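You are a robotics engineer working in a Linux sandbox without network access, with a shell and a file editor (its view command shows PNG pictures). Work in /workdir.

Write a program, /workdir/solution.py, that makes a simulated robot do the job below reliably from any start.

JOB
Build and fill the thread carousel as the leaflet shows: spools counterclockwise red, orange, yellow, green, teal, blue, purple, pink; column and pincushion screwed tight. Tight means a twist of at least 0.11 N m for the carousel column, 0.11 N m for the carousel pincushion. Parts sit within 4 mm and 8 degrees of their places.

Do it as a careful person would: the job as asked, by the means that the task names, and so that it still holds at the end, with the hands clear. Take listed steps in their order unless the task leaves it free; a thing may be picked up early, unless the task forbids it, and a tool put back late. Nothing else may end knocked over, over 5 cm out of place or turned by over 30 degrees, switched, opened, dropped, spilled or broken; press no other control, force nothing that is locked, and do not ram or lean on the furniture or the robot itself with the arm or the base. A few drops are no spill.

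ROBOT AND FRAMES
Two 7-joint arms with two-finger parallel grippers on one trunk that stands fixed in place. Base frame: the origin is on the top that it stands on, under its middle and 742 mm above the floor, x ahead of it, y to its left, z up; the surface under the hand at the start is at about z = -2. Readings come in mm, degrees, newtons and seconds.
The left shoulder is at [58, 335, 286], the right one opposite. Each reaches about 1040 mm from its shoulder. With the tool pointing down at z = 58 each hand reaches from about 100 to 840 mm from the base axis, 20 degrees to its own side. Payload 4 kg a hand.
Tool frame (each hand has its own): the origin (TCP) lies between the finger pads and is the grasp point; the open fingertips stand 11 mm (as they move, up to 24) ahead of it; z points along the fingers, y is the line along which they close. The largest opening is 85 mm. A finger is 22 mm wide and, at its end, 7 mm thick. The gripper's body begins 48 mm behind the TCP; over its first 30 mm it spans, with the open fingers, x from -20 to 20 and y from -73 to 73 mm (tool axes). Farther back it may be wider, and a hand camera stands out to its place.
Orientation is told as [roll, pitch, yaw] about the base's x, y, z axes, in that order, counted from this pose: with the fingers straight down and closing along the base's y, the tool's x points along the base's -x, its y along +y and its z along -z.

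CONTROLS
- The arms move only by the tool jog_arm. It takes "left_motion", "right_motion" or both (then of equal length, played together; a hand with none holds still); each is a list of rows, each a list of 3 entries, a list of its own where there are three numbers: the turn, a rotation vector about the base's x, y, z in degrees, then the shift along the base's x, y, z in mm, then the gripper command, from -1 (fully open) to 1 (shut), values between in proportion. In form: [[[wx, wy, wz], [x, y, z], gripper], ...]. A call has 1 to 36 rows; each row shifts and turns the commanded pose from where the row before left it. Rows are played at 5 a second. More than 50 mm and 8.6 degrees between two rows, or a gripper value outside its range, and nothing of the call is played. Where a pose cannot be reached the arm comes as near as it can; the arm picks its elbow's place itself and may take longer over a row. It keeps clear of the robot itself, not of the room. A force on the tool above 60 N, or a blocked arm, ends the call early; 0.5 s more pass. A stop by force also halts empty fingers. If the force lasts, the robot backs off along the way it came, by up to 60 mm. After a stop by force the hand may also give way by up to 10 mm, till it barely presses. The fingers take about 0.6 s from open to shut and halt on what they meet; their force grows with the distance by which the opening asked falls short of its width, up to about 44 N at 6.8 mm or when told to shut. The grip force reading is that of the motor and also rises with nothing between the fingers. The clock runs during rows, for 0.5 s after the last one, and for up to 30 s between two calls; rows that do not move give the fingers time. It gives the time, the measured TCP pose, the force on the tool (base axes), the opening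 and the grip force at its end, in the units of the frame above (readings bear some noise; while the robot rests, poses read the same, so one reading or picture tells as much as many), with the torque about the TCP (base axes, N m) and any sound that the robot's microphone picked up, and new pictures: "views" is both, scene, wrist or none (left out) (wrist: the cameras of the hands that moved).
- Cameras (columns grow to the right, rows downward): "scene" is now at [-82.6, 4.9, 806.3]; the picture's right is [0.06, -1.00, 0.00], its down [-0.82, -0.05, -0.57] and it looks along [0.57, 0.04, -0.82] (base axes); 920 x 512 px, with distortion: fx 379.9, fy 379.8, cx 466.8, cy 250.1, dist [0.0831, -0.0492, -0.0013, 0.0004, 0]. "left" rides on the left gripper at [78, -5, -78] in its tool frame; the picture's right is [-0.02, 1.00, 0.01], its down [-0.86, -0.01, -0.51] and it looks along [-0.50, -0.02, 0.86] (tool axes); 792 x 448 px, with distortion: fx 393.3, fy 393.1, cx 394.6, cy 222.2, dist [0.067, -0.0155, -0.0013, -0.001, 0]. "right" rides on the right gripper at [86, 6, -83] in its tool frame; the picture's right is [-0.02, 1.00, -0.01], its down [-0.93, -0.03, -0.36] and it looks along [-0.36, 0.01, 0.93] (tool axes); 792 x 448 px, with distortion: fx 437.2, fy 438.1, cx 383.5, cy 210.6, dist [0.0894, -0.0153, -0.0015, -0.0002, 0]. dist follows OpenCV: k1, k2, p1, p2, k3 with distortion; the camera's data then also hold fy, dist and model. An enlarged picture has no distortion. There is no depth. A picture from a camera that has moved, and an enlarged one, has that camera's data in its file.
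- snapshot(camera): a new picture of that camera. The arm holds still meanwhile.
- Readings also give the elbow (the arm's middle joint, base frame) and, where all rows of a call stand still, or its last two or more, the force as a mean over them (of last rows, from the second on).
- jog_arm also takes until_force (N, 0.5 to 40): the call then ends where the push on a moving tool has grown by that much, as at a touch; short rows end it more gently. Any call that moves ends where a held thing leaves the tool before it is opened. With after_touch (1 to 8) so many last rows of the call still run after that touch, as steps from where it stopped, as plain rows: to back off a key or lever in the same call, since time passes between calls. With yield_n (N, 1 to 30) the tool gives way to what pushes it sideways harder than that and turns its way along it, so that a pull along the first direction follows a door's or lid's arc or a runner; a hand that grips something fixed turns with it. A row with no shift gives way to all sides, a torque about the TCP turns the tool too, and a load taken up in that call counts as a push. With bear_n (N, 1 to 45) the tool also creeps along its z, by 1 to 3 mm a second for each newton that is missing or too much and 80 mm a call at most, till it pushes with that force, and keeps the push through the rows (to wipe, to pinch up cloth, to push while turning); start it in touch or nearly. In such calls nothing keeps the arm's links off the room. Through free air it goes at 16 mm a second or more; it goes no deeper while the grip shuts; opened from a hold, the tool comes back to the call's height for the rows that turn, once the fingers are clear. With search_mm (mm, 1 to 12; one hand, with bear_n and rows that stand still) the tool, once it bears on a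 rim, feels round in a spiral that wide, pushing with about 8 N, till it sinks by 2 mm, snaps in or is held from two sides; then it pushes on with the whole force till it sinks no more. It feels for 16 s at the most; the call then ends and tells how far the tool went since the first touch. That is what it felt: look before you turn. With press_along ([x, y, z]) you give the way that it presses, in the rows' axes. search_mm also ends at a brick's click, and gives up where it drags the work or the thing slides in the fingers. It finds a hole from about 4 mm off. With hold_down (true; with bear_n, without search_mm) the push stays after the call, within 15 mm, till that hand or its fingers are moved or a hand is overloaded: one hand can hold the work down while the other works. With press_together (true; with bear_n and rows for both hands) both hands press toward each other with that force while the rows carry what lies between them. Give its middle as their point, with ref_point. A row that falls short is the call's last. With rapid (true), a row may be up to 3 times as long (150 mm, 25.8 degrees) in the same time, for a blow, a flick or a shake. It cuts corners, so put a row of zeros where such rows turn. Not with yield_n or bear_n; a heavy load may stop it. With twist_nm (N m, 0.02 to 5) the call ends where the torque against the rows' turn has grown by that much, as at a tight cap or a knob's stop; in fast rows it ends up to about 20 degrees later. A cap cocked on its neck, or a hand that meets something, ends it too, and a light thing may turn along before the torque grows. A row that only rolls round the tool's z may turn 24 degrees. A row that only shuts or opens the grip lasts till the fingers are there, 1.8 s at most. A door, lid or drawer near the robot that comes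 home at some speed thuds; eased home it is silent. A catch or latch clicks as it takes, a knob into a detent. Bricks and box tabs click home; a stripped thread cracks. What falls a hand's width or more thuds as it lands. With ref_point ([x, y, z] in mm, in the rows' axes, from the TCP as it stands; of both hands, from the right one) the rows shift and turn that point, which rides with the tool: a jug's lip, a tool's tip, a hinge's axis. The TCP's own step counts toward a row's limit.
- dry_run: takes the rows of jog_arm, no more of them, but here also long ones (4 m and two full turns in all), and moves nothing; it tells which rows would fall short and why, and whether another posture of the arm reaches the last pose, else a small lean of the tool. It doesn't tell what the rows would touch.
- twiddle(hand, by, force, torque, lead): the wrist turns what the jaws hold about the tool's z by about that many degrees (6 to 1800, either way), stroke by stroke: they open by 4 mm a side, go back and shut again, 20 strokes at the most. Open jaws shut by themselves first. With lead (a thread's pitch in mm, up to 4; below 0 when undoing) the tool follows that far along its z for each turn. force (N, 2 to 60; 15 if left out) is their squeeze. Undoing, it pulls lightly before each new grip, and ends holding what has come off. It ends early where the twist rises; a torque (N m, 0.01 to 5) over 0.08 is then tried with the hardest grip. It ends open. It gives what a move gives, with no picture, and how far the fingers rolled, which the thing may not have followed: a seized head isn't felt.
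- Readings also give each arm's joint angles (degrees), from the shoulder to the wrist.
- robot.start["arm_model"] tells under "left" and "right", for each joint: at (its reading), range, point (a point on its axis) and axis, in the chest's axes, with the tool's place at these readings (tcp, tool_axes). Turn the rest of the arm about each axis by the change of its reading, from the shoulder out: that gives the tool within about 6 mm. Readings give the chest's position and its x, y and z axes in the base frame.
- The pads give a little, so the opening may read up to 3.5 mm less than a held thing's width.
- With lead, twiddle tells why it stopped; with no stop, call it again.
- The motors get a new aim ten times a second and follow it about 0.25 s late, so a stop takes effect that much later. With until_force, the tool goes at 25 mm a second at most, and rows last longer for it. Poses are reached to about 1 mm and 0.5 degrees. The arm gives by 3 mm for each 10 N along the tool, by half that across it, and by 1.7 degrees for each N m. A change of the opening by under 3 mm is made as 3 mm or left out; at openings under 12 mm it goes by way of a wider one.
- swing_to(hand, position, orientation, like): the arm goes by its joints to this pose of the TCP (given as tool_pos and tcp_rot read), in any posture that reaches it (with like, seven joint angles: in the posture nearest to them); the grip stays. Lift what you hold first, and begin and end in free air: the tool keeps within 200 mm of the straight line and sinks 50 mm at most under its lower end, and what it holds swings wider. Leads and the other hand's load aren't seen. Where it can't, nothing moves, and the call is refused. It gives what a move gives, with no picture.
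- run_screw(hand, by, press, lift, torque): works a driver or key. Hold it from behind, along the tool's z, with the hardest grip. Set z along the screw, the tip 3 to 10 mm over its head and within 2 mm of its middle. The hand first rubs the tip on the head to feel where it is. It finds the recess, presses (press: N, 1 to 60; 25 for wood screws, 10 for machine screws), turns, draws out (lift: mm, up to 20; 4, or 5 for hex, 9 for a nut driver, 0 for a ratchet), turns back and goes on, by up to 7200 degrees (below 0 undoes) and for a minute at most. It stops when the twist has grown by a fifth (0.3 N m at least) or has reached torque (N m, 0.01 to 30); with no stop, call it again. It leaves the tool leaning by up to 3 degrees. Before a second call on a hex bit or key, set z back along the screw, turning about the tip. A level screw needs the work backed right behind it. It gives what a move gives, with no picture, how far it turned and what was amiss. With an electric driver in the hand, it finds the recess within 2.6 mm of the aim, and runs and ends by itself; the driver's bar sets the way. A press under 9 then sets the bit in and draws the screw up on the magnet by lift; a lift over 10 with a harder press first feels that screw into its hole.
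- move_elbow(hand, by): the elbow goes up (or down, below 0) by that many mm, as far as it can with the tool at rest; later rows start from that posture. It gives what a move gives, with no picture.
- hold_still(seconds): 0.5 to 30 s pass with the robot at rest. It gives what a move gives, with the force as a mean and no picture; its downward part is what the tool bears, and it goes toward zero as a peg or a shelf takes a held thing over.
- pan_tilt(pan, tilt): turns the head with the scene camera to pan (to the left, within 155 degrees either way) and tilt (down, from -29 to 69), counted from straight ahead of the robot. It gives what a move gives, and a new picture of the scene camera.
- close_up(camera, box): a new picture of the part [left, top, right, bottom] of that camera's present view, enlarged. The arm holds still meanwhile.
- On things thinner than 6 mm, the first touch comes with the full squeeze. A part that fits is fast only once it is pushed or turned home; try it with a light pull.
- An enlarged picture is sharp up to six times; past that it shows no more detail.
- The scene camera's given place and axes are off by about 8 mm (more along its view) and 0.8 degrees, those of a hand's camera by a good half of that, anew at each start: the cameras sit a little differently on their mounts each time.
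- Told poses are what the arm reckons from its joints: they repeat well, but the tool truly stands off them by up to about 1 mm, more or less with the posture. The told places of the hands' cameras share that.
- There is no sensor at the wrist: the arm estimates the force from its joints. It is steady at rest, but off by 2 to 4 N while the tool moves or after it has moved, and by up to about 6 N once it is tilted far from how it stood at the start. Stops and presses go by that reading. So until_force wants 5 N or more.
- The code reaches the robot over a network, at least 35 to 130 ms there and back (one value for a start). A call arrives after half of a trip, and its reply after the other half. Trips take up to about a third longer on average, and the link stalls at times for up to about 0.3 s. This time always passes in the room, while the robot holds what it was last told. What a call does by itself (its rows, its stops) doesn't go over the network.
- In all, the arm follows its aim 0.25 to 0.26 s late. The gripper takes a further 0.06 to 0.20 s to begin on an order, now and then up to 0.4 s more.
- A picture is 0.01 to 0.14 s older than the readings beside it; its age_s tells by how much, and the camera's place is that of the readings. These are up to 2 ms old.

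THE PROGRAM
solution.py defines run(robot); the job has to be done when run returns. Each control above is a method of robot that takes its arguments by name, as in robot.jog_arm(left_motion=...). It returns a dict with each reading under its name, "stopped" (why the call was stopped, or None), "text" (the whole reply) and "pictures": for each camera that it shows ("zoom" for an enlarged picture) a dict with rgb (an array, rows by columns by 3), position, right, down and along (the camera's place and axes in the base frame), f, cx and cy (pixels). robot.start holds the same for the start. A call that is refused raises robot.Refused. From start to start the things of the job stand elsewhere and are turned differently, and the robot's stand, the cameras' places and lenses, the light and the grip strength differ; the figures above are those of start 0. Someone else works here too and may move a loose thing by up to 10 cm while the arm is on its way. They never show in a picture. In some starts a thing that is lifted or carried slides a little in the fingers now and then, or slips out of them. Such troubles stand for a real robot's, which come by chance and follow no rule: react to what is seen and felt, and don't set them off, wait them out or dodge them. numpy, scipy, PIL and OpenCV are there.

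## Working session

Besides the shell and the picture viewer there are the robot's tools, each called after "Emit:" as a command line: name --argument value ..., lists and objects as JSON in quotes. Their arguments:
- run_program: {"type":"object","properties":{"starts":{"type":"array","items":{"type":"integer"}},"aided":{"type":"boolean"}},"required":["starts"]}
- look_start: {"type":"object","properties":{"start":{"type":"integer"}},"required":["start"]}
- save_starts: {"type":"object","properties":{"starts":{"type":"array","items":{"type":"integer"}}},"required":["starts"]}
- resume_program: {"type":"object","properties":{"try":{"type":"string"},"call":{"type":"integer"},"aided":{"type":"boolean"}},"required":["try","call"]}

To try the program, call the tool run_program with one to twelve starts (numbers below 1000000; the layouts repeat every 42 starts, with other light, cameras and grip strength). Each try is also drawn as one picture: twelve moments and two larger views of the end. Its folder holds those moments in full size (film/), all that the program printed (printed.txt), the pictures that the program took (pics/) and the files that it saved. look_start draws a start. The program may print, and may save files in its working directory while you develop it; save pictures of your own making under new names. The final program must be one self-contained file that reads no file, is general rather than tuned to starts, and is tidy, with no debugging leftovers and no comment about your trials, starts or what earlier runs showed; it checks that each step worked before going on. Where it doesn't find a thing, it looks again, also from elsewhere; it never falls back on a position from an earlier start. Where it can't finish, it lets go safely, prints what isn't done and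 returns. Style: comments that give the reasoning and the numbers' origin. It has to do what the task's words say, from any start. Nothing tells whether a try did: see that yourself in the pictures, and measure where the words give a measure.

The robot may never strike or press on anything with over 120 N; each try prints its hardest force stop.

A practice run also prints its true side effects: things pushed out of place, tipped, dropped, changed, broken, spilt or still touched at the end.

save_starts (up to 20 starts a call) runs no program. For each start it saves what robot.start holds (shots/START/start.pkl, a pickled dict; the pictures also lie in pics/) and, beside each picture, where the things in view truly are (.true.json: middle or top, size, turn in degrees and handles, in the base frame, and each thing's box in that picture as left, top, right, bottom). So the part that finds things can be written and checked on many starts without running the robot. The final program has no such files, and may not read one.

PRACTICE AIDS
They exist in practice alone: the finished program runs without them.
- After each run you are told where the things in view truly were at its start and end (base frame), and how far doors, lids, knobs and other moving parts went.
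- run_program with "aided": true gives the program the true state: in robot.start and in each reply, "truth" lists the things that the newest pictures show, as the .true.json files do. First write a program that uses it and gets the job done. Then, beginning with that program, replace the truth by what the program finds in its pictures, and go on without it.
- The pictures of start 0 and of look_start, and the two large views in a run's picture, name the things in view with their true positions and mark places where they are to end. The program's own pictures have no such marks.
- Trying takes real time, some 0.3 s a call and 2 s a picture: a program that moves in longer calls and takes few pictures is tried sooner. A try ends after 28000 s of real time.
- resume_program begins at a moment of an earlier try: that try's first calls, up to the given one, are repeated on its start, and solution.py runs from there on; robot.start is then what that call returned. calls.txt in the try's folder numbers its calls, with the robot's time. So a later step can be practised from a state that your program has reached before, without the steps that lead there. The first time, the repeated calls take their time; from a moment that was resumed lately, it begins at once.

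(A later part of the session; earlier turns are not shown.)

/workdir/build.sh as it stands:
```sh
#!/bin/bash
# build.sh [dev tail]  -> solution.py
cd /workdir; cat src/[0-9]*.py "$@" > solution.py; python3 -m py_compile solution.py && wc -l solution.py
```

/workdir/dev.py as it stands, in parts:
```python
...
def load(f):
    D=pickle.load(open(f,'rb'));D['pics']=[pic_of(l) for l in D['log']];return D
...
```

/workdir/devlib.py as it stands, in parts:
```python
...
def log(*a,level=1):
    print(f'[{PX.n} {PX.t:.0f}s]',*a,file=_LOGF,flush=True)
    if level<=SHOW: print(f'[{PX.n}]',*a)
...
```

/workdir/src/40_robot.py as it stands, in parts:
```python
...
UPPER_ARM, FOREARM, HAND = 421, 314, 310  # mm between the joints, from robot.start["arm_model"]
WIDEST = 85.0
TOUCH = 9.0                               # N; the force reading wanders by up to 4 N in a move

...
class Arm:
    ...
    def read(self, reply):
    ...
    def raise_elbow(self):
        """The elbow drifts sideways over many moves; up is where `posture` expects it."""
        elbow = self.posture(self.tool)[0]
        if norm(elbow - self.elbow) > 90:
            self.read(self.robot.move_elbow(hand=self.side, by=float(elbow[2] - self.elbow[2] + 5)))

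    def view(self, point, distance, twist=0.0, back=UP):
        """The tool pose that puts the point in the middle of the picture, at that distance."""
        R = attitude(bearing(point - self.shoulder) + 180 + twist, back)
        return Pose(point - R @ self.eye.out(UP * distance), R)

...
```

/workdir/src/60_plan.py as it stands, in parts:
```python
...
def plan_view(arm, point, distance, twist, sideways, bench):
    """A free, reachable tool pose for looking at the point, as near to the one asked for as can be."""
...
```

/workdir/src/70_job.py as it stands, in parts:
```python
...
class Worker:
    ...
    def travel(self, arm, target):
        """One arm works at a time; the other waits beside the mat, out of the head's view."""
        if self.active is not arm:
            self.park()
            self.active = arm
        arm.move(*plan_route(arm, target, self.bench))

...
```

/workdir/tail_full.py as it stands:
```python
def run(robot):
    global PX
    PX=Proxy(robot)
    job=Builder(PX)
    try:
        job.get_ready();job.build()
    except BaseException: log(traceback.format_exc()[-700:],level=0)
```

```bash
cd /workdir && cat src/50_bench.py src/55_find.py
```

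```text
# ---------------------------------------------------------------- the bench

class Part:
    def __init__(self, shape, pose, colour=None):
        self.shape, self.pose, self.colour = shape, pose, colour

    def __str__(self):
        return f"{self.colour} {self.shape.name}" if self.colour else self.shape.name

    @property
    def middle(self):
        return self.pose.out(self.shape.middle)

    @property
    def skin(self):
        return self.pose.out(self.shape.skin)

    def distance(self, points):
        """How far the points are from the cylinder round this part; below 0 inside it."""
        own = self.pose.into(points) - self.shape.middle
        return outside(np.stack([norm(own[..., :2]) - self.shape.radius,
                                 np.abs(own[..., 2]) - self.shape.height / 2], -1))


def outside(excess):
    """The signed distance from a box, given by how much each coordinate lies beyond it."""
    return norm(np.maximum(excess, 0)) + np.minimum(excess.max(-1), 0)


def clearance(tool, boxes, parts, least=30.0):
    """The least distance of the hand from these parts, if it is under `least`."""
    centres, halves = boxes.mean(1), np.ptp(boxes, axis=1) / 2
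    for part in parts:
        near = outside(np.abs(tool.into(part.middle) - centres) - halves) < part.shape.reach + least
        if least > 0 and near.any():
            points = tool.into(part.skin)
            low, high = boxes[near, 0].min(0) - least, boxes[near, 1].max(0) + least
            points = points[((points > low) & (points < high)).all(1)]
            least = outside(np.abs(points[:, None] - centres[near]) - halves[near]).min(initial=least)
    return least


def gap(part, parts, least=30.0):
    """The least distance of one part from these others, if it is under `least`."""
    near = [other for other in parts if part.distance(other.middle) < other.shape.reach + least]
    return min([least] + [part.distance(other.skin).min() for other in near])


class Bench:
    """What is known of the work place. `built` is the carousel so far, base first.
    `loose` is None until the other parts have been looked for."""

    def __init__(self, mat, easel, base):
        self.mat, self.easel, self.built, self.loose = mat, easel, [base], None

    @property
    def parts(self):
        return self.built + (self.loose or [])

    def besides(self, *parts):
        return [part for part in self.parts if part not in parts]

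    def off_mat(self, points):
        return outside(np.abs(self.mat.pose.into(points)[..., :2]) - MAT_HALF)

    def floor(self, points):
        """The height of the mat or the table under the points."""
        return self.mat.pose.p[2] - MAT_THICKNESS * (self.off_mat(points) > 0)

    def levels(self, point):
        """The heights on which a part seen near this point may rest."""
        return set(self.floor(ball(point, 30)))

    def off_easel(self, points):
        x, y, z = np.moveaxis(self.easel.pose.into(points), -1, 0)
        return outside(np.stack([0.866 * x + 0.5 * z - 3, np.abs(y) - EASEL_HALF, z - EASEL_HEIGHT], -1))

    def headroom(self, points):
        """The least distance of the points from mat, table and easel, and from parts not yet seen."""
        unseen = COLUMN.height if self.loose is None else 0.0
        return min((points[:, 2] - self.floor(points)).min() - unseen, self.off_easel(points).min() - 3)

    def room(self, tool, boxes):
        """The least distance of the hand from mat, table and easel."""
        return clearance(tool, boxes, [self.mat, self.easel], min(30.0, self.headroom(tool.out(corners(boxes)))))

    def orient(self, part):
        """Of two like ends, the top is the upper one or, on a part that toppled off the mat, the outer one."""
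        axis = part.pose.axis
        outward = self.off_mat(part.middle + axis) - self.off_mat(part.middle)
        if part.shape.reversible and axis[2] + 0.4 * outward < 0:
            part.pose = part.pose @ Pose(UP * part.shape.height, DOWN)

    def cells(self):
        """The mat and the table round it in six overlapping boxes, each by its corners."""
        return [self.mat.pose.out(corners(np.array([[x - 135, y - 195, -10], [x + 135, y + 195, 20]])))
                for y in (310, 0, -310) for x in (-95, 105)]


# ---------------------------------------------------------------- finding the parts

def relocate(pictures, part, span, depth, others=()):
    """Finds an upright part again, up to `span` mm aside and `depth` higher or lower."""
    guesses = [part.pose.shifted(UP * z) for z in np.linspace(-depth, depth, 2 * int(depth / 4) + 1) if depth >= 4]
    return locate(pictures, part.shape, guesses or [part.pose], span, others=others, tilt=3.0, height=depth)


def find_large(wide, shape, z, pictures=()):
    """Finds the base or a turntable anywhere in the wide picture: first its disc, then its pins."""
    guesses = [Pose([x, y, z]) for x in range(350, 700, 100) for y in range(-500, 501, 100)]
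    disc = locate([wide], shape, guesses, 60, best=1, tilt=3.0, height=3.0).pose
    guesses = [Pose(disc.p, disc.R @ turn(UP * yaw)) for yaw in range(0, shape.period or 1, 3)]
    return locate([wide, *best_views(pictures, disc.p)], shape, guesses, 10, tilt=10.0, height=3.0)


def find_furniture(wide, z):
    """The mat and the leaflet's easel, given the height of the mat."""
    found = []
    for wire, height, ahead, aside, yaws in ((MAT, z, (420, 600), (-140, 200), range(-14, 15)),
                                             (EASEL, z - MAT_THICKNESS, (190, 400), (-140, 160), range(-26, 27, 2))):
        guesses = [Pose([x, y, height], turn(UP * yaw))
                   for x in range(*ahead, 40) for y in range(*aside, 45) for yaw in yaws]
        fit = locate([wide], wire, guesses, 25, 2.5, 5, tilt=0.01, height=0.01)
        if fit.score < 0.15:
            raise Trouble(f"the {wire.name} is not in view")
        log(wire.name, round(fit.score, 2), fit.pose.p) #DEV
        found.append(Part(wire, fit.pose))
    return found


def busy_spots(picture, bench, known):
    """Places on the bench where edges run in many directions and no known part accounts for them."""
    shrink, z = 2, bench.mat.pose.p[2] + 8
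    field = picture.strokes(shrink, 4 * FAINT).copy()
    pixels = np.dstack(np.meshgrid(*map(np.arange, field.shape[1::-1]))) * shrink
    places = picture.on_level(pixels, z)
    scale = picture.scale(picture.on_level(picture.size / 2, z)) / shrink
    for part in [*known, bench.easel]:
        if picture.eye.into(part.skin)[:, 2].min() > 20:
            hull = cv2.convexHull((picture.project(part.skin) / shrink).round().astype(np.int32))
            cv2.fillConvexPoly(field, hull, (0, 0))
            cv2.polylines(field, [hull], True, (0, 0), int(5 * scale) + 1)
    field[bench.off_mat(places) > 130] = 0
    # Along a straight edge the strokes agree; round a small part they cancel.
    busy = cv2.GaussianBlur(norm(field), (0, 0), 8 * scale) - norm(cv2.GaussianBlur(field, (0, 0), 8 * scale))
    peaks = (busy > 0.08) & (busy == cv2.dilate(busy, np.ones((int(20 * scale) | 1,) * 2)))
    peaks &= (np.minimum(pixels, picture.size - pixels) > 12 * scale * shrink).all(2)
    return [(strength, picture, pixel) for strength, pixel in zip(busy[peaks], pixels[peaks])]


def stances(shape):
    """The ways other than upright in which a part comes to rest: on its side, or leaning on the mat's edge."""
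    count = int(np.clip(shape.reach / 2, 8, 24))
    lying = [turn(level(b) * 90) for b in np.arange(0, 180 if shape.reversible else 360, 180 / count)]
    tilts = {SPOOL: (), COLUMN: (), RING: (15, 30), CUSHION: (20,)}.get(shape, (25, 50))
    return lying + [turn(level(b) * tilt) for tilt in tilts for b in range(0, 360, 30)]


def evidence(fit):
    """How strongly a fit speaks for its shape. Chance puts a quarter of any lines on edges,
    and does so more readily for a small shape or one of which little shows."""
    return (fit.score - 0.25) * np.sqrt(min(fit.shape.reach, fit.length / 8))


def best_views(pictures, point):
    """The pictures that show the point, one for each camera place."""
    views = {}
    for picture in sorted(pictures, key=lambda picture: angle(picture.eye.axis, point - picture.eye.p)):
        if picture.shows(picture.project(ball(point, 12))).mean() > 0.5:
            views.setdefault(tuple(picture.eye.p.round()), picture)
    return list(views.values())[:3]


def settle(picture, pictures, shape, pose, bench, others):
    """Makes a resting pose of one that fits this picture, with the other pictures deciding on
    its depth, and on whether the part is upright after all or the other way round."""
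    middle = pose.out(shape.middle)
    views = best_views(pictures, middle) or [picture]
    stands = [(np.eye(3), 1.0, 1.15)]
    if pose.tilt > 3:
        stands.append((pose.R, 15.0, 1.0))
    if pose.tilt > 60 and not shape.reversible:
        stands.append((pose.R @ DOWN, 15.0, 1.0))
    best, most = Fit(shape, pose), 0.0
    for (R, tilt, odds), floor in itertools.product(stands, bench.levels(middle)):
        rest = picture.on_level(picture.project(middle), floor - shape.lowest(R) + R[2] @ shape.middle)
        joint = refine(views, shape, Pose(rest - R @ shape.middle, R), 3.0, tilt, 0.2 + tilt / 10, others)
        # The cameras disagree by up to a millimetre, so each picture scores by itself.
        each = [refine([view], shape, joint.pose, 1.0, 1.0, 0.2, others) for view in views]
        length = sum(fit.length for fit in each)
        score = sum(fit.score * fit.length for fit in each) / (length + 1e-9)
        if score * odds > most:
            best, most = Fit(shape, joint.pose, score, length), score * odds
    return best


def identify(picture, pixel, pictures, shapes, bench, others, upright=False):
    """The likeliest of the shapes near this pixel, judged in all pictures."""
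    spot = picture.on_level(pixel, bench.mat.pose.p[2] + 8)
    fits = []
    for shape in shapes:
        guesses = []
        for R in [np.eye(3)] + ([] if upright else stances(shape)):
            middle = picture.on_level(pixel, bench.floor(spot) - shape.lowest(R) + R[2] @ shape.middle)
            guesses.append(Pose(middle - R @ shape.middle, R))
        for group in filter(None, (guesses[:1], guesses[1:])):
            fits.append(locate([picture], shape, group, 6 + shape.reach, 1.3, 5, others, tilt=15.0, height=2.0))
    likely = [fit for fit in sorted(fits, key=evidence)[-3:] if fit.score > 0.3]
    return max((settle(picture, pictures, fit.shape, fit.pose, bench, others) for fit in likely),
               key=evidence, default=Fit(fits[0].shape, fits[0].pose))


def find_parts(pictures, wanted, bench, known):
    """Finds as many of the wanted shapes as show: first those that plainly stand upright, then the rest."""
    wanted, known, found = list(wanted), list(known), []
    for upright, needed in ((True, 1.2), (False, 0.8), (False, 0.5)):
        spots = [spot for picture in pictures for spot in busy_spots(picture, bench, known)] if wanted else []
        fits = []
        for _, picture, pixel in sorted(spots, key=lambda spot: -spot[0]):
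            if not any(evidence(fit) > 1.2 and covers(picture, fit, pixel) for fit in fits):
                fits.append(identify(picture, pixel, pictures, dict.fromkeys(wanted), bench, known + [bench.mat], upright))
        for fit in sorted(fits, key=evidence, reverse=True):
            part = Part(fit.shape, fit.pose)
            part.fit=fit #DEV
            if fit.shape in wanted and evidence(fit) > needed and gap(part, known) > -2:
                wanted.remove(fit.shape)
                known.append(part)
                found.append(part)
        0 and log(upright,needed,len(spots),len(fits),len(found),['%s %.2f'%(f.shape.name[:4],evidence(f)) for f in fits if evidence(f)>.3 and gap(Part(f.shape,f.pose), known) > -2]) #DEV
    return found


def covers(picture, fit, pixel):
    hull = cv2.convexHull(picture.project(fit.pose.out(fit.shape.skin)).astype(np.float32))
    return cv2.pointPolygonTest(hull, tuple(map(float, pixel)), True) > -3


def colour_at(picture, points, others):
    """The median colour of those of the points that show, or None."""
    seen = picture.shows(picture.project(points))
    for other in others:
        seen[seen] = ~other.shape.hides(other.pose.into(points[seen]), other.pose.into(picture.eye.p))
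    u, v = picture.project(points[seen]).round().astype(int).T
    return np.median(picture.rgb[v, u], 0) + 1.0 if len(u) > 20 else None


# Hue and saturation of each spool's label and thread, against the grey mat. The labels tell the
# cool colours apart best; the warm ones bleach there in strong light, and their threads decide.
COLOURS = {"red": (5, 0.5, 6, 0.78), "orange": (32, 0.4, 20, 0.78), "yellow": (55, 0.35, 42, 0.76),
           "green": (110, 0.3, 95, 0.42), "teal": (178, 0.33, 160, 0.35), "blue": (225, 0.33, 237, 0.42),
           "purple": (283, 0.3, 292, 0.45), "pink": (345, 0.17, 356, 0.41)}


def tints(pictures, spool, bench):
    """The colours of label and thread, as two arrows of hue and saturation, averaged over the views."""
    around = level(np.arange(0, 360, 10))
    label = np.vstack([around * r + UP * z for r in (7.5, 9.5) for z in (-0.3, 44.3)])
    thread = np.vstack([around * 14.6 + UP * z for z in range(10, 35, 3)])
    mat = bench.mat.pose.out([(x, y, 0) for x in range(-130, 131, 10) for y in range(-360, 361, 10)])
    arrows = [], []
    for picture in best_views(pictures, spool.middle):
        grey = colour_at(picture, mat, [part for part in bench.parts if part.shape.radius > 30])
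        for points, found in zip((label, thread), arrows):
            colour = colour_at(picture, spool.pose.out(points), in_line(picture, SPOOL, spool.pose, bench.parts))
            if colour is not None and grey is not None:
                hue, saturation, _ = cv2.cvtColor(np.float32([[colour / grey]]), cv2.COLOR_RGB2HSV)[0, 0]
                found.append(level(hue) * saturation)
    return np.array([np.mean(found, 0) if found else np.full(3, np.nan) for found in arrows])


def name_colours(pictures, bench):
    """Shares out the colours that are not yet on the carousel among the loose spools."""
    spools = [part for part in bench.loose if part.shape is SPOOL]
    names = [name for name in COLOURS if name not in [part.colour for part in bench.built]]
    if spools:
        table = np.reshape([COLOURS[name] for name in names], (-1, 2, 2))
        seen = np.array([tints(pictures, spool, bench) for spool in spools])
        cost = np.nansum((seen[:, None] - level(table[..., 0]) * table[..., 1:]) ** 2, (2, 3))
        for i, j in zip(*linear_sum_assignment(cost)):
            spools[i].colour = names[j]
            spools[i].margin = np.delete(cost[i], j).min(initial=9) - cost[i, j] #DEV
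```

```bash
cd /workdir && cat src/60_plan.py src/70_job.py
```

```text
# ---------------------------------------------------------------- planning

# Where the pads take each part: its width there, the height of the spot on its axis that lies
# between them, and how far the fingertips go past that spot.
HOLDS = {RING: (34, 6, 3.5), LARGE: (36, 20, 8), SPOOL: (31, 24, 8), COLUMN: (26, 38, 6), SMALL: (36, 19, 7),
         BOBBIN: (21, 6, 3.5), THIMBLE: (19, 11, 6), COLLAR: (22, 8, 5), CUSHION: (46, 11, 8)}
MOST_LEAN = 53.0  # degrees; beyond this the wrist comes down to the mat


def rests(arm, shape, held):
    """The poses, on a floor at the origin, in which a part held like this can be let go so that it ends
    on its foot. If the hand needs the room, it may be tilted up to 25 degrees short of toppling."""
    back = -held.inverse().axis
    most = np.clip(np.degrees(np.arctan2(2 * shape.radius, shape.height)) - 25, 0, angle(back, UP))
    hand = corners(arm.boxes(HOLDS[shape][0]))
    poses = [resting(shape, turn(unit(swing(back, UP)) * tilt)) for tilt in (0, most / 2, most)]
    return [pose for pose in poses if angle(pose.R @ back, UP) < MOST_LEAN
            and (pose @ held.inverse()).out(hand)[:, 2].min() > 1.0]


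def resting(shape, R):
    return Pose(UP * (0.3 - shape.lowest(R)) - (R @ shape.middle) * [1, 1, 0], R)


def grips(arm, part):
    """Tool poses that would hold the part, each with a cost. A grip along its axis costs under 10,
    a slanted one from which it can be stood up under 30; with the rest it can only be laid elsewhere."""
    width, spot, depth = HOLDS[part.shape]
    tilt = part.pose.tilt if part.pose.tilt > 3 else 0.0
    R = turn(UP * bearing(part.pose.axis)) @ turn([0, tilt, 0])
    frames = [Pose(part.pose.out(UP * spot) - R[:, 2] * spot, R @ turn(UP * roll)) for roll in range(0, 360, 10)]
    slants = [0] + [sign * s for s in (10, 20, 30, 38, 45, 52, 60, 75, 90, 105, 120) for sign in (1, -1)]
    offsets = itertools.product((0, 3, -3, 6, -6), (0, 1.5, 3, 5)) if tilt else [(0, 0)]
    for (aside, shallow), slant in itertools.product(offsets, slants):
        grip = Pose(UP * spot, turn([0, slant, 0]) @ DOWN) @ Pose([aside, 0, depth - shallow - tip_reach(width)])
        tools = [tool for tool in (frame @ grip for frame in frames)
                 if -tool.R[2, 2] > np.cos(np.radians(MOST_LEAN)) and abs(tool.R[2, 1]) < (0.1 if slant else 0.55)]
        if tools and shallow < depth:
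            upright = rests(arm, part.shape, grip.inverse())
            cost = (0 if not slant else 10 + (abs(slant) + upright[0].tilt) / 10 if upright
                    else 30 + abs(abs(slant) - 90) / 10)
            yield from ((cost + abs(aside) / 3 + shallow / 2 + 2 * abs(tool.R[2, 1]), tool) for tool in tools)


def plan_grasp(arm, part, bench, others):
    """The cheapest grip that the arm reaches with room to come in: cost, tool pose and opening, or None."""
    width = HOLDS[part.shape][0]
    options = []
    for cost, tool in grips(arm, part):
        ease = min(arm.ease(tool), arm.ease(tool.shifted(-50 * tool.axis)))
        if ease > 0.2:
            cost += 1.5 * max(1.5 - ease, 0) + abs(arm.posture(tool)[3]) / 200
            # Roomy first: (extra cost, gap beside each pad, distance from other parts).
            options += [(cost + extra, tool, width + 2 * play, spare)
                        for extra, play, spare in ((0, 7, 6.0), (1, 5, 3.0), (3, 3, 1.0))]
    for cost, tool, opening, spare in sorted(options, key=lambda option: option[0]):
        boxes = arm.boxes(opening)
        if bench.room(tool, finger_boxes(width)) > 0.8 and all(
                bench.room(pose, boxes) > 0.8 and clearance(pose, boxes, others, spare + 1) > spare
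                and clearance(pose, boxes, [part], 2.0) > 1.5
                for pose in (tool.shifted(-back * tool.axis) for back in (0, 12, 28, 50))):
            return cost, tool, opening
    return None


def free_spots(part, bench):
    """Places on the mat for this part, the roomiest and nearest first."""
    half = MAT_HALF - min(part.shape.reach + 15, 60)
    spots = bench.mat.pose.out([(x, y, 0) for x in np.linspace(-half[0], half[0], 9)
                                for y in np.linspace(-half[1], half[1], 25)])
    free = np.min([norm((spots - other.middle)[:, :2]) - other.shape.radius for other in bench.besides(part)], 0)
    free = np.minimum(free, norm((spots - bench.built[0].pose.p)[:, :2]) - LARGE.radius - 15) - part.shape.radius
    order = np.argsort(0.06 * norm(spots - part.middle) - np.minimum(free, 55))
    return spots[order][free[order] > 15]


def plan_rest(arm, bench, next_arms):
    """Where to put the held part down so that one of `next_arms` can take it better: standing
    if the grip allows that, else lying the right way for it. Gives the tool pose and opening, or None."""
    part, shape = arm.load, arm.load.shape
    others, opening = bench.besides(part), HOLDS[shape][0] + 16
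    boxes = arm.boxes(opening)
    lying = resting(shape, turn(unit(swing(-arm.held.inverse().axis, UP)) * 90))
    for rest in rests(arm, shape, arm.held) + [lying]:
        turned = [Pose(R=turn(UP * yaw)) @ rest @ arm.held.inverse() for yaw in range(0, 360, 20)]
        for spot in free_spots(part, bench)[:60]:
            for tool in sorted((tool.shifted(spot) for tool in turned), key=arm.strain):
                if all(arm.ease(at) > 0.5 and bench.room(at, boxes) > 0.5 and clearance(at, boxes, others, 9.0) > 8
                       for at in (tool, tool.shifted(UP * 40), tool.shifted(-50 * tool.axis))):
                    grasps = [plan_grasp(hand, Part(shape, tool @ arm.held), bench, others) for hand in next_arms]
                    if any(grasp and grasp[0] < (30 if rest is lying else 10) for grasp in grasps):
                        return tool, opening
                    if rest is not lying:
                        break
    return None


def plan_route(arm, target, bench):
    """Corner poses from where the hand is to the target, over everything and no higher than need be:
    what slips out of the fingers should not fall far."""
    boxes, others = arm.boxes(arm.opening), bench.besides(arm.load)

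    def margin(tool):
        least = clearance(tool, boxes, others, min(15.0, bench.room(tool, boxes)))
        if arm.load and least > 0:
            carried = Part(arm.load.shape, tool @ arm.held)
            least = min(bench.headroom(carried.skin), gap(carried, others, least))
        return least

    start = arm.aim
    ends = [(end, margin(end)) for end in (start, target)]
    ease = min(0.0, arm.ease(start), arm.ease(target)) - 0.3

    def free(tool):
        # Near an end the way may be as narrow as it is there.
        wanted = min([14.0] + [least - 1.5 + 0.15 * norm((tool.p - end.p)[:2]) for end, least in ends])
        return arm.stretch(tool) > ease and margin(tool) >= wanted

    lowest = min(start.p[2], target.p[2])
    for height in np.arange(lowest, lowest + 400, 15.0):
        route = [end.shifted(UP * (height - end.p[2])) for end in (start, target) if height > end.p[2]] + [target]
        if all(free(tool) for a, b in zip([start] + route, route) for tool in arm.way(a, b, 14.0)):
            return route
    raise Trouble(f"the {arm.side} hand has no free way to {target.p.round()}")


def plan_view(arm, point, distance, twist, sideways, bench):
    """A free, reachable tool pose for looking at the point, as near to the one asked for as can be."""
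    out = unit((point - arm.shoulder) * [1, 1, 0])
    changes = itertools.product((0, 30, 70, 130), (0, 0.25, -0.25, 0.5, -0.5), (0, 35, -35, 80, -80))
    boxes = arm.boxes(arm.opening)
    for further, inward, more in sorted(changes, key=lambda c: c[0] / 60 + abs(c[1]) * 2 + abs(c[2]) / 50):
        tool = arm.view(point, distance + further, twist + more, unit(UP - inward * out + sideways * np.cross(UP, out)))
        if arm.ease(tool) > 0.6 and clearance(tool, boxes, bench.parts, bench.room(tool, boxes)) > 15:
            return tool
    raise Trouble(f"the {arm.side} hand cannot look at {point.round()}")


# ---------------------------------------------------------------- the job

# The leaflet's steps: the part, its colour, the part that it goes on, and where its foot sits on that.
STEPS = ([(RING, None, BASE, UP * 20), (LARGE, None, BASE, UP * 32)]
         + [(SPOOL, colour, LARGE, level(45 * i) * 68 + UP * 8) for i, colour in enumerate(COLOURS)]
         + [(COLUMN, None, BASE, UP * 63), (SMALL, None, COLUMN, UP * 50)]
         + [(BOBBIN, None, SMALL, level(b) * 44 + UP * 8) for b in (0, 120, 240)]
         + [(THIMBLE, None, SMALL, level(b) * 44 + UP * 8) for b in (60, 180, 300)]
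         + [(COLLAR, None, COLUMN, UP * 78), (CUSHION, None, COLUMN, UP * 94)])


class Worker:
    """Moves the arms over the bench, and keeps what is known of it up to date."""

    def __init__(self, robot):
        self.robot = robot
        self.arms = [Arm(robot, "left"), Arm(robot, "right")]
        self.head = Camera(robot, "scene")
        self.bench = None
        self.active = None

    def travel(self, arm, target):
        """One arm works at a time; the other waits beside the mat, out of the head's view."""
        if self.active is not arm:
            self.park()
            self.active = arm
        arm.move(*plan_route(arm, target, self.bench))

    def park(self):
        if self.active:
            self.active.move(*plan_route(self.active, self.active.home, self.bench))
            self.active.raise_elbow()
            self.active = None

    def nearer_arm(self, point):
        return min(self.arms, key=lambda arm: norm(point - arm.shoulder))

    def look(self, arm, points, distance, twist=0.0, sideways=0.0):
        self.travel(arm, plan_view(arm, points.mean(0), distance, twist, sideways, self.bench))
        return arm.shoot(points)

    def get_ready(self):
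        """Finds base, mat and easel, and works out how the three cameras truly sit."""
        for arm in self.arms:
            arm.move(arm.aim.shifted(UP * max(arm.home.p[2] - arm.aim.p[2], 0)), arm.home)
            arm.raise_elbow()
        for pan in (0, 20, -20):
            self.head.told = camera_pose(self.robot.pan_tilt(pan=pan, tilt=55)["pictures"]["scene"])
            wide = self.head.shoot(corners([[100, -500, 0], [740, 560, 0]]) @ turn(UP * pan).T)
            base = find_large(wide, BASE, MAT_THICKNESS)
            if base.score > 0.4:
                break
        else:
            raise Trouble("the base is not in view")
        base = Part(BASE, Pose(base.pose.p))
        self.bench = Bench(*find_furniture(wide, base.pose.p[2]), base)
        discs = [Part(shape, find_large(wide, shape, base.pose.p[2]).pose) for shape in (LARGE, SMALL)]
        closer = [self.head.shoot(ball(part.middle, part.shape.reach + 15)) for part in [base] + discs]
        seen = [(picture, relocate([picture], part, 8, 20)) for picture, part in zip(closer, [base] + discs)]
        sightings = []
        for arm in self.arms:
            before = base.pose
            self.calibrate_hand(arm, base)
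            for disc, sighting in zip(discs, seen[1:]):
                disc.pose = disc.pose.shifted(base.pose.p - before.p)
                if self.nearer_arm(disc.middle) is arm:
                    fit = relocate([self.look(arm, ball(disc.middle, disc.shape.reach + 25), 280)], disc, 25, 8)
                    log(disc, fit.score, sighting[1].score, fit.pose.p) #DEV
                    sightings += [(*sighting, fit.pose)] * (min(fit.score, sighting[1].score) > 0.35)
        # The head's camera is set right by the large parts, where the hands have seen them.
        self.head.error, _, miss = calibrate([(*seen[0], base.pose)] + sightings, Pose(), 0.01)
        log("head", self.head.error.p, miss) #DEV
        wide.eye = wide.told @ self.head.error
        self.bench = Bench(*find_furniture(wide, base.pose.p[2]), base)

    def calibrate_hand(self, arm, base):
        """The base, seen from six sides, gives both its own place and the camera's error."""
        views = [(-90, 250, 0), (-30, 230, -0.45), (0, 320, 0), (0, 230, 0), (30, 230, 0.45), (90, 250, 0)]
        for _ in range(3):
            pictures = [self.look(arm, ball(base.pose.out(UP * 25), 95), distance, twist, sideways)
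                        for twist, distance, sideways in views]
            fits = [relocate([picture], base, 35, 25) for picture in pictures]
            error, place = arm.camera.error, base.pose
            for _ in range(2):
                good = [(picture, fit, place) for picture, fit in zip(pictures, fits) if fit.score > 0.4]
                if len(good) < 5:
                    break
                error, shift, miss = calibrate(good, error, 50.0)
                place = place.shifted(shift)
                fits = [refine([picture], BASE, place, 1.0, 0.3, 0.5) for picture in pictures]
            else:
                log(arm.side, error.p, place.p, miss) #DEV
                if miss < 0.4:
                    arm.camera.error, base.pose = error, place
                    return
            fit = relocate([self.look(arm, ball(base.middle, 200), 380)], base, 120, 10)
            base.pose = Pose(fit.pose.p) if fit.score > 0.4 else base.pose
        raise Trouble(f"the {arm.side} camera's views of the base do not agree")

    def survey(self):
        """Finds all loose parts, in the head's pictures and in those of a hand from the other side."""
        bench = self.bench
        wanted = [step[0] for step in STEPS[len(bench.built) - 1:]]
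        bench.loose = None
        self.park()
        pictures = [self.head.shoot(cell) for cell in bench.cells()]
        wide = self.head.shoot(np.vstack(bench.cells()))
        for twist in (0, 70, -70):
            for cell in bench.cells():
                arm = self.nearer_arm(cell.mean(0))
                if arm.opening < WIDEST - 5:
                    arm.jaws(WIDEST)
                pictures.append(self.look(arm, cell, 310, twist - bearing(cell.mean(0) - arm.shoulder)))
            discs = [find_large(wide, shape, bench.mat.pose.p[2], pictures) for shape in wanted if shape.period]
            found = [Part(fit.shape, fit.pose) for fit in discs if fit.score > 0.3]
            found += find_parts(pictures, [shape for shape in wanted if not shape.period], bench, bench.built + found)
            if len(found) == len(wanted):
                break
        bench.loose = found
        name_colours(pictures, bench)
        for part in found:
            bench.orient(part)
        log("survey", len(found), "/", len(wanted), "; ".join(f"{p} {p.middle.round()} t{p.pose.tilt:.0f} e{evidence(p.fit):.1f}" for p in found if hasattr(p, 'fit') and (p.pose.tilt > 3 or evidence(p.fit) < 1)), "margin", min([(round(p.margin, 2), p.colour) for p in found if p.colour], default=0)) #DEV
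        keep_all("survey", [wide] + pictures, bench) #DEV
```

```bash
cd /workdir && cat src/75_handle.py src/80_build.py dev.py
```

```text
class Handler(Worker):
    """Takes parts up, whatever way they lie."""

    def inspect(self, arm, part):
        """A close look at a part and its neighbours: anything may have been moved since the survey."""
        bench, shape = self.bench, part.shape
        plain = part.pose.tilt < 3 and bench.off_mat(part.middle) < -shape.radius / 2
        pictures = [self.look(arm, ball(part.middle, shape.reach + 40), 170 + shape.reach, twist, sideways)
                    for twist, sideways in ([(0, 0)] if plain else [(-30, -0.3), (30, 0.3)])]
        others, picture = bench.besides(part) + [bench.mat], pictures[-1]
        fit = locate(pictures[::-1], shape, [part.pose], 10, 1.0, others=others, tilt=10.0, height=2.0)
        if not shape.period:
            fit = settle(picture, pictures, shape, fit.pose, bench, others)
            if not plain or evidence(fit) < 1.0:
                anew = identify(picture, picture.project(part.middle), pictures, [shape], bench, others)
                fit = max(fit, anew, key=evidence)
        log(f"inspect {part} {fit.score:.2f} moved {fit.pose.out(shape.middle) - part.middle} tilt {fit.pose.tilt:.0f}", level=2) #DEV
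        keep_all(f"inspect {part}", pictures, bench, fit=(shape.name, fit.pose.p, fit.pose.R)) #DEV
        # A like part nearby is not this one.
        if evidence(fit) < 0.5 or norm(fit.pose.out(shape.middle) - part.middle) > 15:
            raise Trouble(f"the {part} is not where it was")
        part.pose = fit.pose
        bench.orient(part)

    def choose(self, parts):
        """Of these parts and both arms, the pair with the cheapest grasp, or None."""
        pairs = [(grasp[0] + 1.5 * (arm is not self.active) + norm(part.middle - arm.shoulder) / 150, arm, part)
                 for part in parts for arm in self.arms
                 if (grasp := plan_grasp(arm, part, self.bench, self.bench.besides(part)))]
        return min(pairs, key=lambda pair: pair[0])[1:] if pairs else None

    def pick(self, arm, part):
        """Takes the part and lifts it. Tells whether it is held along its axis."""
        bench, shape = self.bench, part.shape
        self.inspect(arm, part)
        grasp = plan_grasp(arm, part, bench, bench.besides(part))
        if not grasp:
            raise Trouble(f"there is no room to take the {part}")
        cost, tool, opening = grasp
        arm.jaws(opening)
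        back = tip_reach(opening) - tool.into(part.skin)[:, 2].min() + 14
        self.travel(arm, tool.shifted(-back * tool.axis))
        # A last look, from just above it.
        picture = arm.shoot(ball(part.middle, shape.reach + 12))
        fit = locate([picture], shape, [part.pose], 8, 0.8, others=bench.besides(part), tilt=1.0, height=0.3)
        moved = fit.pose.out(shape.middle) - part.middle
        log(f"pick {part} {arm.side} cost {cost:.1f} open {opening} score {fit.score:.2f} moved {moved}", level=2) #DEV
        keep_all(f"pick {part}", [picture], bench, fit=(shape.name, fit.pose.p, fit.pose.R)) #DEV
        if fit.score < 0.25 or norm(moved) > 4:
            raise Trouble(f"the {part} is not where it was")
        tool, part.pose = tool.shifted(moved), part.pose.shifted(moved)
        if not arm.feel(tool):
            arm.move(arm.aim.shifted(-back * tool.axis))
            raise Trouble(f"the fingers met something on the way to the {part}")
        arm.jaws(0)
        log(f"   grip {arm.opening} at {arm.tool.p - tool.p} F {arm.force}", level=2) #DEV
        # The pads give, so the opening reads up to 3.5 mm under the width.
        if not -5.5 < arm.opening - HOLDS[shape][0] < 3:
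            arm.jaws(opening)
            arm.move(arm.aim.shifted(-back * tool.axis))
            raise Trouble(f"the fingers did not close on the {part}")
        arm.load, arm.held = part, arm.tool.inverse() @ part.pose
        arm.move(arm.aim.shifted(UP * 18), stride=8.0)
        return cost < 10

    def gauge(self, arm):
        """Sees how the part sits in the fingers, where it may have slid or swung."""
        part = arm.load
        picture = arm.shoot(ball(part.middle, part.shape.reach + 8))
        # The pads hold it in their middle.
        centred = part.pose.shifted(-arm.tool.R[:, 1] * arm.tool.into(part.middle)[1])
        guesses = [centred.turned(arm.tool.R[:, 1] * swung, part.middle).shifted(UP * slid)
                   for swung in (0, -6, 6, -14, 14) for slid in (0, -3, 3, -7, -12)]
        fit = locate([picture], part.shape, guesses, 6, 0.7, 4, tilt=8.0, height=4.0)
        held = arm.tool.inverse() @ fit.pose
        log(f"   gauge {fit.score:.2f} foot {held.p} change {held.p - arm.held.p} lean {swing(-UP, held.axis)[:2]}", level=2) #DEV
        keep_all(f"gauge {part}", [picture], self.bench, fit=(part.shape.name, fit.pose.p, fit.pose.R), tool=(arm.tool.p, arm.tool.R)) #DEV
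        if fit.score > 0.25:
            arm.held, part.pose = held, fit.pose

    def let_go(self, arm, opening):
        """Opens the fingers and draws them back until they are clear of the part."""
        part, arm.load = arm.load, None
        arm.jaws(opening)
        back = tip_reach(opening) - arm.tool.into(part.skin)[:, 2].min() + 16
        arm.move(arm.aim.shifted(-back * arm.aim.axis), stride=12.0)

    def put_down(self, arm, next_arms):
        self.gauge(arm)
        rest = plan_rest(arm, self.bench, next_arms)
        if not rest:
            raise Trouble(f"there is no room on the mat for the {arm.load}")
        tool, opening = rest
        log(f"put down {arm.load} at {(tool @ arm.held).p} tilt {(tool @ arm.held).tilt:.0f} tool {tool.axis}") #DEV
        self.travel(arm, tool.shifted(UP * 16))
        arm.feel(tool)
        log(f"   at {arm.tool.p - tool.p} F {arm.force} joints {arm.joints}", level=2) #DEV
        self.let_go(arm, opening)

    def make_room(self, part):
        """Moves the nearest neighbour that can be taken away from this part."""
        for other in sorted(set(self.bench.loose) - {part}, key=lambda other: part.distance(other.skin).min())[:3]:
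            if chosen := self.choose([other]):
                self.pick(*chosen)
                return self.put_down(chosen[0], self.arms)
        raise Trouble(f"the {part} is hemmed in")


class Builder(Handler):
    """Puts the carousel together."""

    @property
    def deck(self):
        """The topmost large part of the carousel. It shows best where the axis and the pins are."""
        return [part for part in self.bench.built if part.shape.radius > 30][-1]

    def seat(self, index):
        """Where the foot of this step's part belongs."""
        _, _, host, offset = STEPS[index]
        return next(part for part in self.bench.built if part.shape is host).pose.out(offset)

    def sight(self, pictures, hiding=()):
        """Finds the carousel anew: it may have been shifted, and its turntables spin."""
        bench, deck = self.bench, self.deck
        others = bench.besides(deck) + list(hiding)
        level_pose = Pose(deck.pose.p + UP * (bench.mat.pose.p[2] - bench.built[0].pose.p[2]),
                          turn(UP * bearing(deck.pose.R[:, 0])))
        half = deck.shape.period / 2
        guesses = [level_pose.turned(UP * yaw, level_pose.p) for yaw in np.arange(-half, half + 1, 1.5)]
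        fit = locate(pictures, deck.shape, guesses, 10, 1.0, others=others, tilt=0.7, height=1.0)
        shift = fit.pose.out(deck.shape.middle) - deck.middle
        log(f"   sight {deck} {fit.score:.2f} shift {shift} spin {wrap(bearing(fit.pose.R[:, 0]) - bearing(deck.pose.R[:, 0])):.1f} tilt {fit.pose.tilt:.1f}", level=2) #DEV
        keep_all("sight", pictures, bench, fit=(deck.shape.name, fit.pose.p, fit.pose.R)) #DEV
        if fit.score < 0.25:
            raise Trouble("the carousel is not where it was")
        deck.pose = fit.pose
        for index, part in enumerate(bench.built):
            if part is not deck:
                part.pose = Pose(self.seat(index - 1), part.pose.R) if index else part.pose.shifted(shift)

    def plan_mount(self, arm, shape, seat, held):
        """The tool pose that seats a part held like this, and the opening for letting go, or None."""
        others, width = self.bench.besides(arm.load), HOLDS[shape][0]
        best, most = None, -np.inf
        for yaw, play in itertools.product(range(0, 360, 10), (5, 3.5)):
            tool = Pose(seat, turn(UP * yaw)) @ held.inverse()
            ease = min(arm.ease(tool), arm.ease(tool.shifted(UP * (self.entry(shape) + 15))))
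            if ease > 0:
                boxes = arm.boxes(width + 2 * play)
                free = clearance(tool, boxes, others, min(7.0, self.bench.room(tool, boxes)))
                merit = free + play + 2 * min(ease, 1.5) - arm.strain(tool) / 2
                if free > 1 and merit > most:
                    best, most = (tool, width + 2 * play), merit
        return best

    @staticmethod
    def entry(shape):
        """How far over its seat a part's foot meets the tip of its pin."""
        return {RING: 55, LARGE: 43, SPOOL: 32, COLUMN: 12, SMALL: 56,
                BOBBIN: 17, THIMBLE: 16, COLLAR: 28, CUSHION: 12}[shape]

    def slip_on(self, arm, index):
        """Lowers the held part over its pin. Gives the opening for letting go."""
        part, shape = arm.load, arm.load.shape
        entry = self.entry(shape)
        for attempt in range(4):
            plan = self.plan_mount(arm, shape, self.seat(index), arm.held)
            if not plan:
                raise Trouble(f"the {arm.side} hand cannot seat the {part}")
            tool, opening = plan
            if shape.period:
                self.travel(arm, tool.shifted(UP * (entry + 12)))
            else:
                # Held a little aside, the part leaves the pin in view. One camera sees both, so its errors cancel.
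                self.travel(arm, tool.shifted(UP * (entry + 15) - tool.R[:, 0] * (shape.radius + 2)))
                self.sight([arm.shoot(ball(self.deck.middle, self.deck.shape.radius))])
            self.gauge(arm)
            upright = part.pose.turned(swing(part.pose.axis, UP), part.pose.p)
            tool = Pose(self.seat(index), upright.R) @ arm.held.inverse()
            self.travel(arm, tool.shifted(UP * (entry + 9)))
            arm.trim(tool.shifted(UP * (entry + 3)))
            log(f"   over {arm.tool.p - tool.p} F {arm.force}", level=2) #DEV
            depth = arm.tool.p[2] - tool.p[2]
            if shape in SCREWED:
                return opening
            arm.feel(arm.aim.shifted(-UP * depth), slow=7.0)
            short = arm.tool.p[2] - tool.p[2]
            log(f"   down {arm.tool.p - tool.p} F {arm.force} {arm.reply['stopped']}", level=2) #DEV
            if short < 3:
                return opening
            log(f"JAM {part} {short:.1f}") #DEV
            arm.move(arm.aim.shifted(UP * (entry + 10 - short)), stride=8.0)
        raise Trouble(f"the {part} does not go on")

    def is_seated(self, arm, part, index):
        """Looks at the seat, from above it and if need be from elsewhere."""
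        points = ball(self.deck.middle + UP * 15, self.deck.shape.radius)
        for twist in (None, 60, -60):
            picture = arm.shoot(points) if twist is None else self.look(arm, points, 230, twist)
            self.sight([picture])
            seat = Pose(self.seat(index), part.pose.R)
            fit = locate([picture], part.shape, [seat], 3, 0.8, others=self.bench.built, tilt=5.0, height=2.0)
            off = fit.pose.p - seat.p
            log(f"   seated {fit.score:.2f} off {off} tilt {fit.pose.tilt:.1f}", level=2) #DEV
            if fit.score > 0.3 and norm(off) < 3 and fit.pose.tilt < 6:
                part.pose = Pose(seat.p, turn(UP * bearing(fit.pose.R[:, 0])))
                return True
        return False

    def fetch(self, index):
        """Gets a part for this step into a hand that can seat it, setting it up or passing it on as need be."""
        shape, colour, _, _ = STEPS[index]
        _, spot, depth = HOLDS[shape]
        held = Pose(UP * (spot - depth + tip_reach(HOLDS[shape][0])), DOWN)
        able = [arm for arm in self.arms if self.plan_mount(arm, shape, self.seat(index), held)]
        for _ in range(8):
            parts = [part for part in self.bench.loose if (part.shape, part.colour) == (shape, colour)]
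            if not parts or not able:
                raise Trouble(f"no {colour or 'such'} {shape.name} is in view and in reach")
            chosen = self.choose(parts)
            if not chosen:
                self.make_room(parts[0])
                continue
            arm, part = chosen
            if shape.period:
                # A turntable in the hand hides the spindle, so the hand looks at that first.
                points = ball(self.deck.middle, self.deck.shape.reach)
                self.sight([self.look(arm, points, 260, twist) for twist in (-70, 70)])
            if self.pick(arm, part) and arm in able:
                return arm
            self.put_down(arm, able)
        raise Trouble(f"the {shape.name} would not stand up")

    def clear_round_base(self):
        """What would be left under the large turntable's rim, or close beside it, is moved out first."""
        for part in list(self.bench.loose):
            apart = norm((part.middle - self.bench.built[0].pose.p)[:2])
            if apart < LARGE.radius + max(part.shape.radius + 6, 32) and part.shape is not LARGE:
                if not self.choose([part]):
                    self.make_room(part)
                if chosen := self.choose([part]):
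                    self.pick(*chosen)
                    self.put_down(chosen[0], self.arms)

    def do_step(self, index):
        if STEPS[index][0] is LARGE:
            self.clear_round_base()
        arm = self.fetch(index)
        part = arm.load
        opening = self.slip_on(arm, index)
        if part.shape in SCREWED:
            self.screw(arm, index)
        self.let_go(arm, opening)
        if not self.is_seated(arm, part, index):
            raise Trouble(f"the {part} is not on its seat")
        self.bench.loose.remove(part)
        self.bench.built.append(part)

    def screw(self, arm, index):
        checkpoint(self, "screw") #DEV
        raise SystemExit

    def build(self):
        while len(self.bench.built) <= len(STEPS):
            index = len(self.bench.built) - 1
            if self.bench.loose is None:
                self.survey()
            checkpoint(self, index) #DEV
            self.do_step(index)


SCREWED = (COLUMN, CUSHION)
import glob,pickle,time,sys
import numpy as np
np.set_printoptions(precision=2,suppress=True,linewidth=170)
for _f in sorted(glob.glob('/workdir/src/[0-8]*.py')):
    exec(compile(open(_f).read(),_f,'exec'))
def draw(pic,items,up=1,im=None,col=(0,255,0)):
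    if im is None: im=cv2.resize(pic.rgb,None,fx=up,fy=up,interpolation=cv2.INTER_CUBIC)
    for sh,pose in items:
        o,px,n,w=trace(pic,sh,pose,6/up)
        for u in px: cv2.circle(im,tuple(np.round(((u+.5)*up-.5)*16).astype(int).tolist()),12,col,-1,cv2.LINE_AA,4)
    return im
def crop(pic,im,sh,pose,size=380,k=1.15):
    up=im.shape[0]/pic.rgb.shape[0]
    m=pose.out(sh.middle);c=(pic.project(m)+.5)*up;r=sh.reach*pic.scale(m)*up*k;s=size/2/r
    if s<.8: im=cv2.GaussianBlur(im,(0,0),.35/s)
    return cv2.warpAffine(im,np.array([[s,0,size/2-c[0]*s],[0,s,size/2-c[1]*s]]),(size,size),flags=cv2.INTER_CUBIC)
def label(im,t):
    im=np.ascontiguousarray(im)
    for k,l in enumerate(t.split('\n')):
        cv2.putText(im,l,(3,13+14*k),0,.42,(0,0,0),3);cv2.putText(im,l,(3,13+14*k),0,.42,(255,255,255),1)
    return im
def sheet(ims,cols,out='/workdir/pics/m.png'):
    h=max(i.shape[0] for i in ims);w=max(i.shape[1] for i in ims)
    M=np.zeros((h*((len(ims)+cols-1)//cols),w*cols,3),np.uint8)
    for k,i in enumerate(ims): M[k//cols*h:k//cols*h+i.shape[0],k%cols*w:k%cols*w+i.shape[1]]=i
    cv2.imwrite(out,M[...,::-1])
def pic_of(l):
    p=Picture(dict(rgb=cv2.imdecode(l['png'],1),f=l['f'],cx=l['centre'][0],cy=l['centre'][1],position=l['told'][0],right=l['told'][1][:,0],down=l['told'][1][:,1],along=l['told'][1][:,2]))
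    p.eye=Pose(*l['eye']);p.covered=cv2.imdecode(l['cov'],0);p.tag=l['tag'];p.l=l;return p
def load(f):
    D=pickle.load(open(f,'rb'));D['pics']=[pic_of(l) for l in D['log']];return D
def loadsv(s):
    D=load(f'/workdir/data/sv{s}.pkl')
    try:
        for p,e in zip(D['pics'],pickle.load(open(f'/workdir/data/eyes{s}.pkl','rb'))):p.eye=Pose(*e)
    except FileNotFoundError: pass
    return D
def views(pics,sh,pose,size=250,k=1.5):
    return [crop(p,draw(p,[(sh,pose)],4),sh,pose,size,k) for p in pics if p.shows(p.project(pose.out(sh.middle)[None])).all()]
```

```bash
cd /workdir; ls runs; ls runs/010*; cat runs/010*/log.txt; python3 -c "
import pickle
for s in range(20):
    d=pickle.load(open(f'shots/{s}/start.pkl','rb'));print(s,d['left_joint angles'],d['right_joint angles'])"
```

```text
003_start0
004_start0
005_start0
006_start6
006_start7
007_start6
008_start6
009_start0
009_start5
010_start7
calls.txt
film
film.png
log.txt
pics
pics.pkl
printed.txt
solution.py
[6 19s] mat 0.35 [493.9  70.9   9.7]
[6 19s] easel 0.5 [301.  -36.9  -0.3]
[12 33s]    ! jog_arm None ['left hand out of reach, approached as far as the arm can: row 3 (row 3: joint 1 at its end (1 is at the shoulder); short by 2.0 mm and 3.0 degrees)']
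[12 33s] ose.out(UP * 25), 95), distance, twist, sideways)
                ~~~~~~~~~^^^^^^^^^^^^^^^^^^^^^^^^^^^^^^^^^^^^^^^^^^^^^^^^^^^^^^^^^^^^^^^^^^
  File "solution.py", line 1161, in look
    self.travel(arm, plan_view(arm, points.mean(0), distance, twist, sideways, self.bench))
    ~~~~~~~~~~~^^^^^^^^^^^^^^^^^^^^^^^^^^^^^^^^^^^^^^^^^^^^^^^^^^^^^^^^^^^^^^^^^^^^^^^^^^^^
  File "solution.py", line 1149, in travel
    arm.move(*plan_route(arm, target, self.bench))
    ~~~~~~~~^^^^^^^^^^^^^^^^^^^^^^^^^^^^^^^^^^^^^^
  File "solution.py", line 660, in move
    raise Trouble(f"the {self.side} hand did not get to {targets[-1].p.round()}")
<run_path>.Trouble: the left hand did not get to [500.   2. 166.]

0 [-22.3, 34.4, -56.9, 81.2, 28.7, 79.6, 144.9] [-8.5, 19.0, -44.6, 89.6, 13.6, 77.0, 142.4]
1 [-52.2, 37.2, -93.1, 91.6, 37.3, 90.7, 138.9] [25.4, 26.4, -14.9, 79.5, 6.8, 74.9, 139.5]
2 [127.5, -32.3, 76.0, 95.6, 31.3, 92.7, 127.6] [-0.2, 20.4, -38.4, 85.5, 12.8, 78.5, 141.0]
3 [-47.4, 37.1, -89.4, 90.2, 37.1, 89.4, 137.8] [26.5, 13.0, -15.7, 89.2, 3.6, 78.3, 137.4]
4 [24.0, 24.1, 40.7, 82.3, -15.8, 79.3, -162.8] [-5.5, 16.7, -40.3, 83.0, 10.8, 84.2, 145.3]
5 [-0.5, 17.4, -33.8, 89.2, 9.9, 76.4, 145.6] [-19.6, 26.5, -48.5, 87.0, 20.2, 75.7, 149.2]
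6 [-17.8, 28.0, -47.8, 87.9, 21.3, 73.5, 147.3] [-10.6, 18.7, -45.8, 91.7, 13.8, 75.4, 142.9]
7 [133.1, -41.1, 68.7, 95.3, 38.5, 99.7, 117.1] [0.5, 21.8, -36.1, 92.9, 13.5, 69.7, 140.6]
8 [-6.7, 15.3, -37.4, 91.2, 9.5, 76.7, 148.1] [-1.3, 19.4, -39.1, 83.4, 12.2, 81.5, 142.0]
9 [-6.4, 16.9, -39.4, 90.3, 11.0, 76.7, 145.4] [-21.6, 19.3, -54.3, 100.2, 16.7, 69.1, 142.8]
10 [-11.4, 19.0, -25.9, 94.4, 8.8, 68.6, 163.6] [8.6, 23.8, -31.4, 86.6, 12.7, 73.2, 138.5]
11 [-31.9, 37.1, -78.6, 83.1, 36.2, 88.7, 135.2] [9.1, 21.6, -27.0, 89.5, 10.2, 71.4, 142.3]
12 [5.5, 23.3, -34.2, 87.4, 13.4, 73.4, 138.6] [-14.3, 18.6, -51.8, 85.4, 14.5, 83.0, 142.2]
13 [0.7, 22.5, -37.6, 90.8, 14.2, 71.6, 139.3] [-35.0, 31.6, -74.1, 83.2, 30.4, 87.5, 142.0]
14 [29.9, 23.4, 55.3, 93.5, -20.0, 73.6, -151.1] [0.1, 23.3, -42.6, 83.3, 15.7, 79.6, 136.9]
15 [-40.7, 28.7, -70.1, 80.0, 26.8, 89.5, 152.8] [36.0, 15.8, -8.1, 82.8, 2.2, 81.6, 135.8]
16 [22.5, 34.8, 55.4, 79.6, -28.5, 80.1, -147.2] [32.8, 28.6, -6.7, 79.3, 3.4, 72.2, 140.4]
17 [-0.8, 8.2, -22.1, 89.4, 3.1, 83.0, 158.6] [-20.5, 25.2, -49.8, 82.8, 19.2, 80.8, 150.4]
18 [6.8, 22.5, -33.6, 83.1, 12.4, 78.1, 139.1] [-36.5, 32.4, -72.8, 89.4, 31.2, 81.4, 141.5]
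19 [-12.5, 11.5, -38.1, 93.9, 7.3, 77.0, 153.5] [-17.5, 20.0, -52.2, 97.4, 16.6, 70.7, 141.4]
```

```bash
cd /workdir && python3 - <<'E'
import re
p='src/40_robot.py';s=open(p).read()
s=s.replace('''    def view(self, point, distance''','''    def unwind(self):
        """At home: takes the posture that has all joints far from their ends, if the shoulder is wound up."""
        if np.abs(self.joints - HOME_JOINTS).max() > 50:
            self.read(self.robot.swing_to(hand=self.side, position=self.home.p.tolist(),
                                          orientation=[0, 0, 180], like=HOME_JOINTS))
            self.aim = self.tool

    def view(self, point, distance''')
s=s.replace('''WIDEST = 85.0
''','''HOME_JOINTS = [-27, 11, 0, 95, 0, 74, 27]   # either arm at its home pose, with the elbow up
WIDEST = 85.0
''')
open(p,'w').write(s)
p='src/70_job.py';s=open(p).read()
s=s.replace('''            self.active.raise_elbow()
''','''            self.active.unwind()
''').replace('''arm.home)
            arm.raise_elbow()
''','''arm.home)
            arm.unwind()
            log(arm.side, arm.joints) #DEV
''').replace('''        self.travel(arm, plan_view(arm, points.mean(0), distance, twist, sideways, self.bench))
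''','''        self.travel(arm, plan_view(arm, points.mean(0), distance, twist, sideways, self.bench))
        arm.raise_elbow()
''')
open(p,'w').write(s)
E
./build.sh devlib.py tail_full.py
```

```text
1572 solution.py
```

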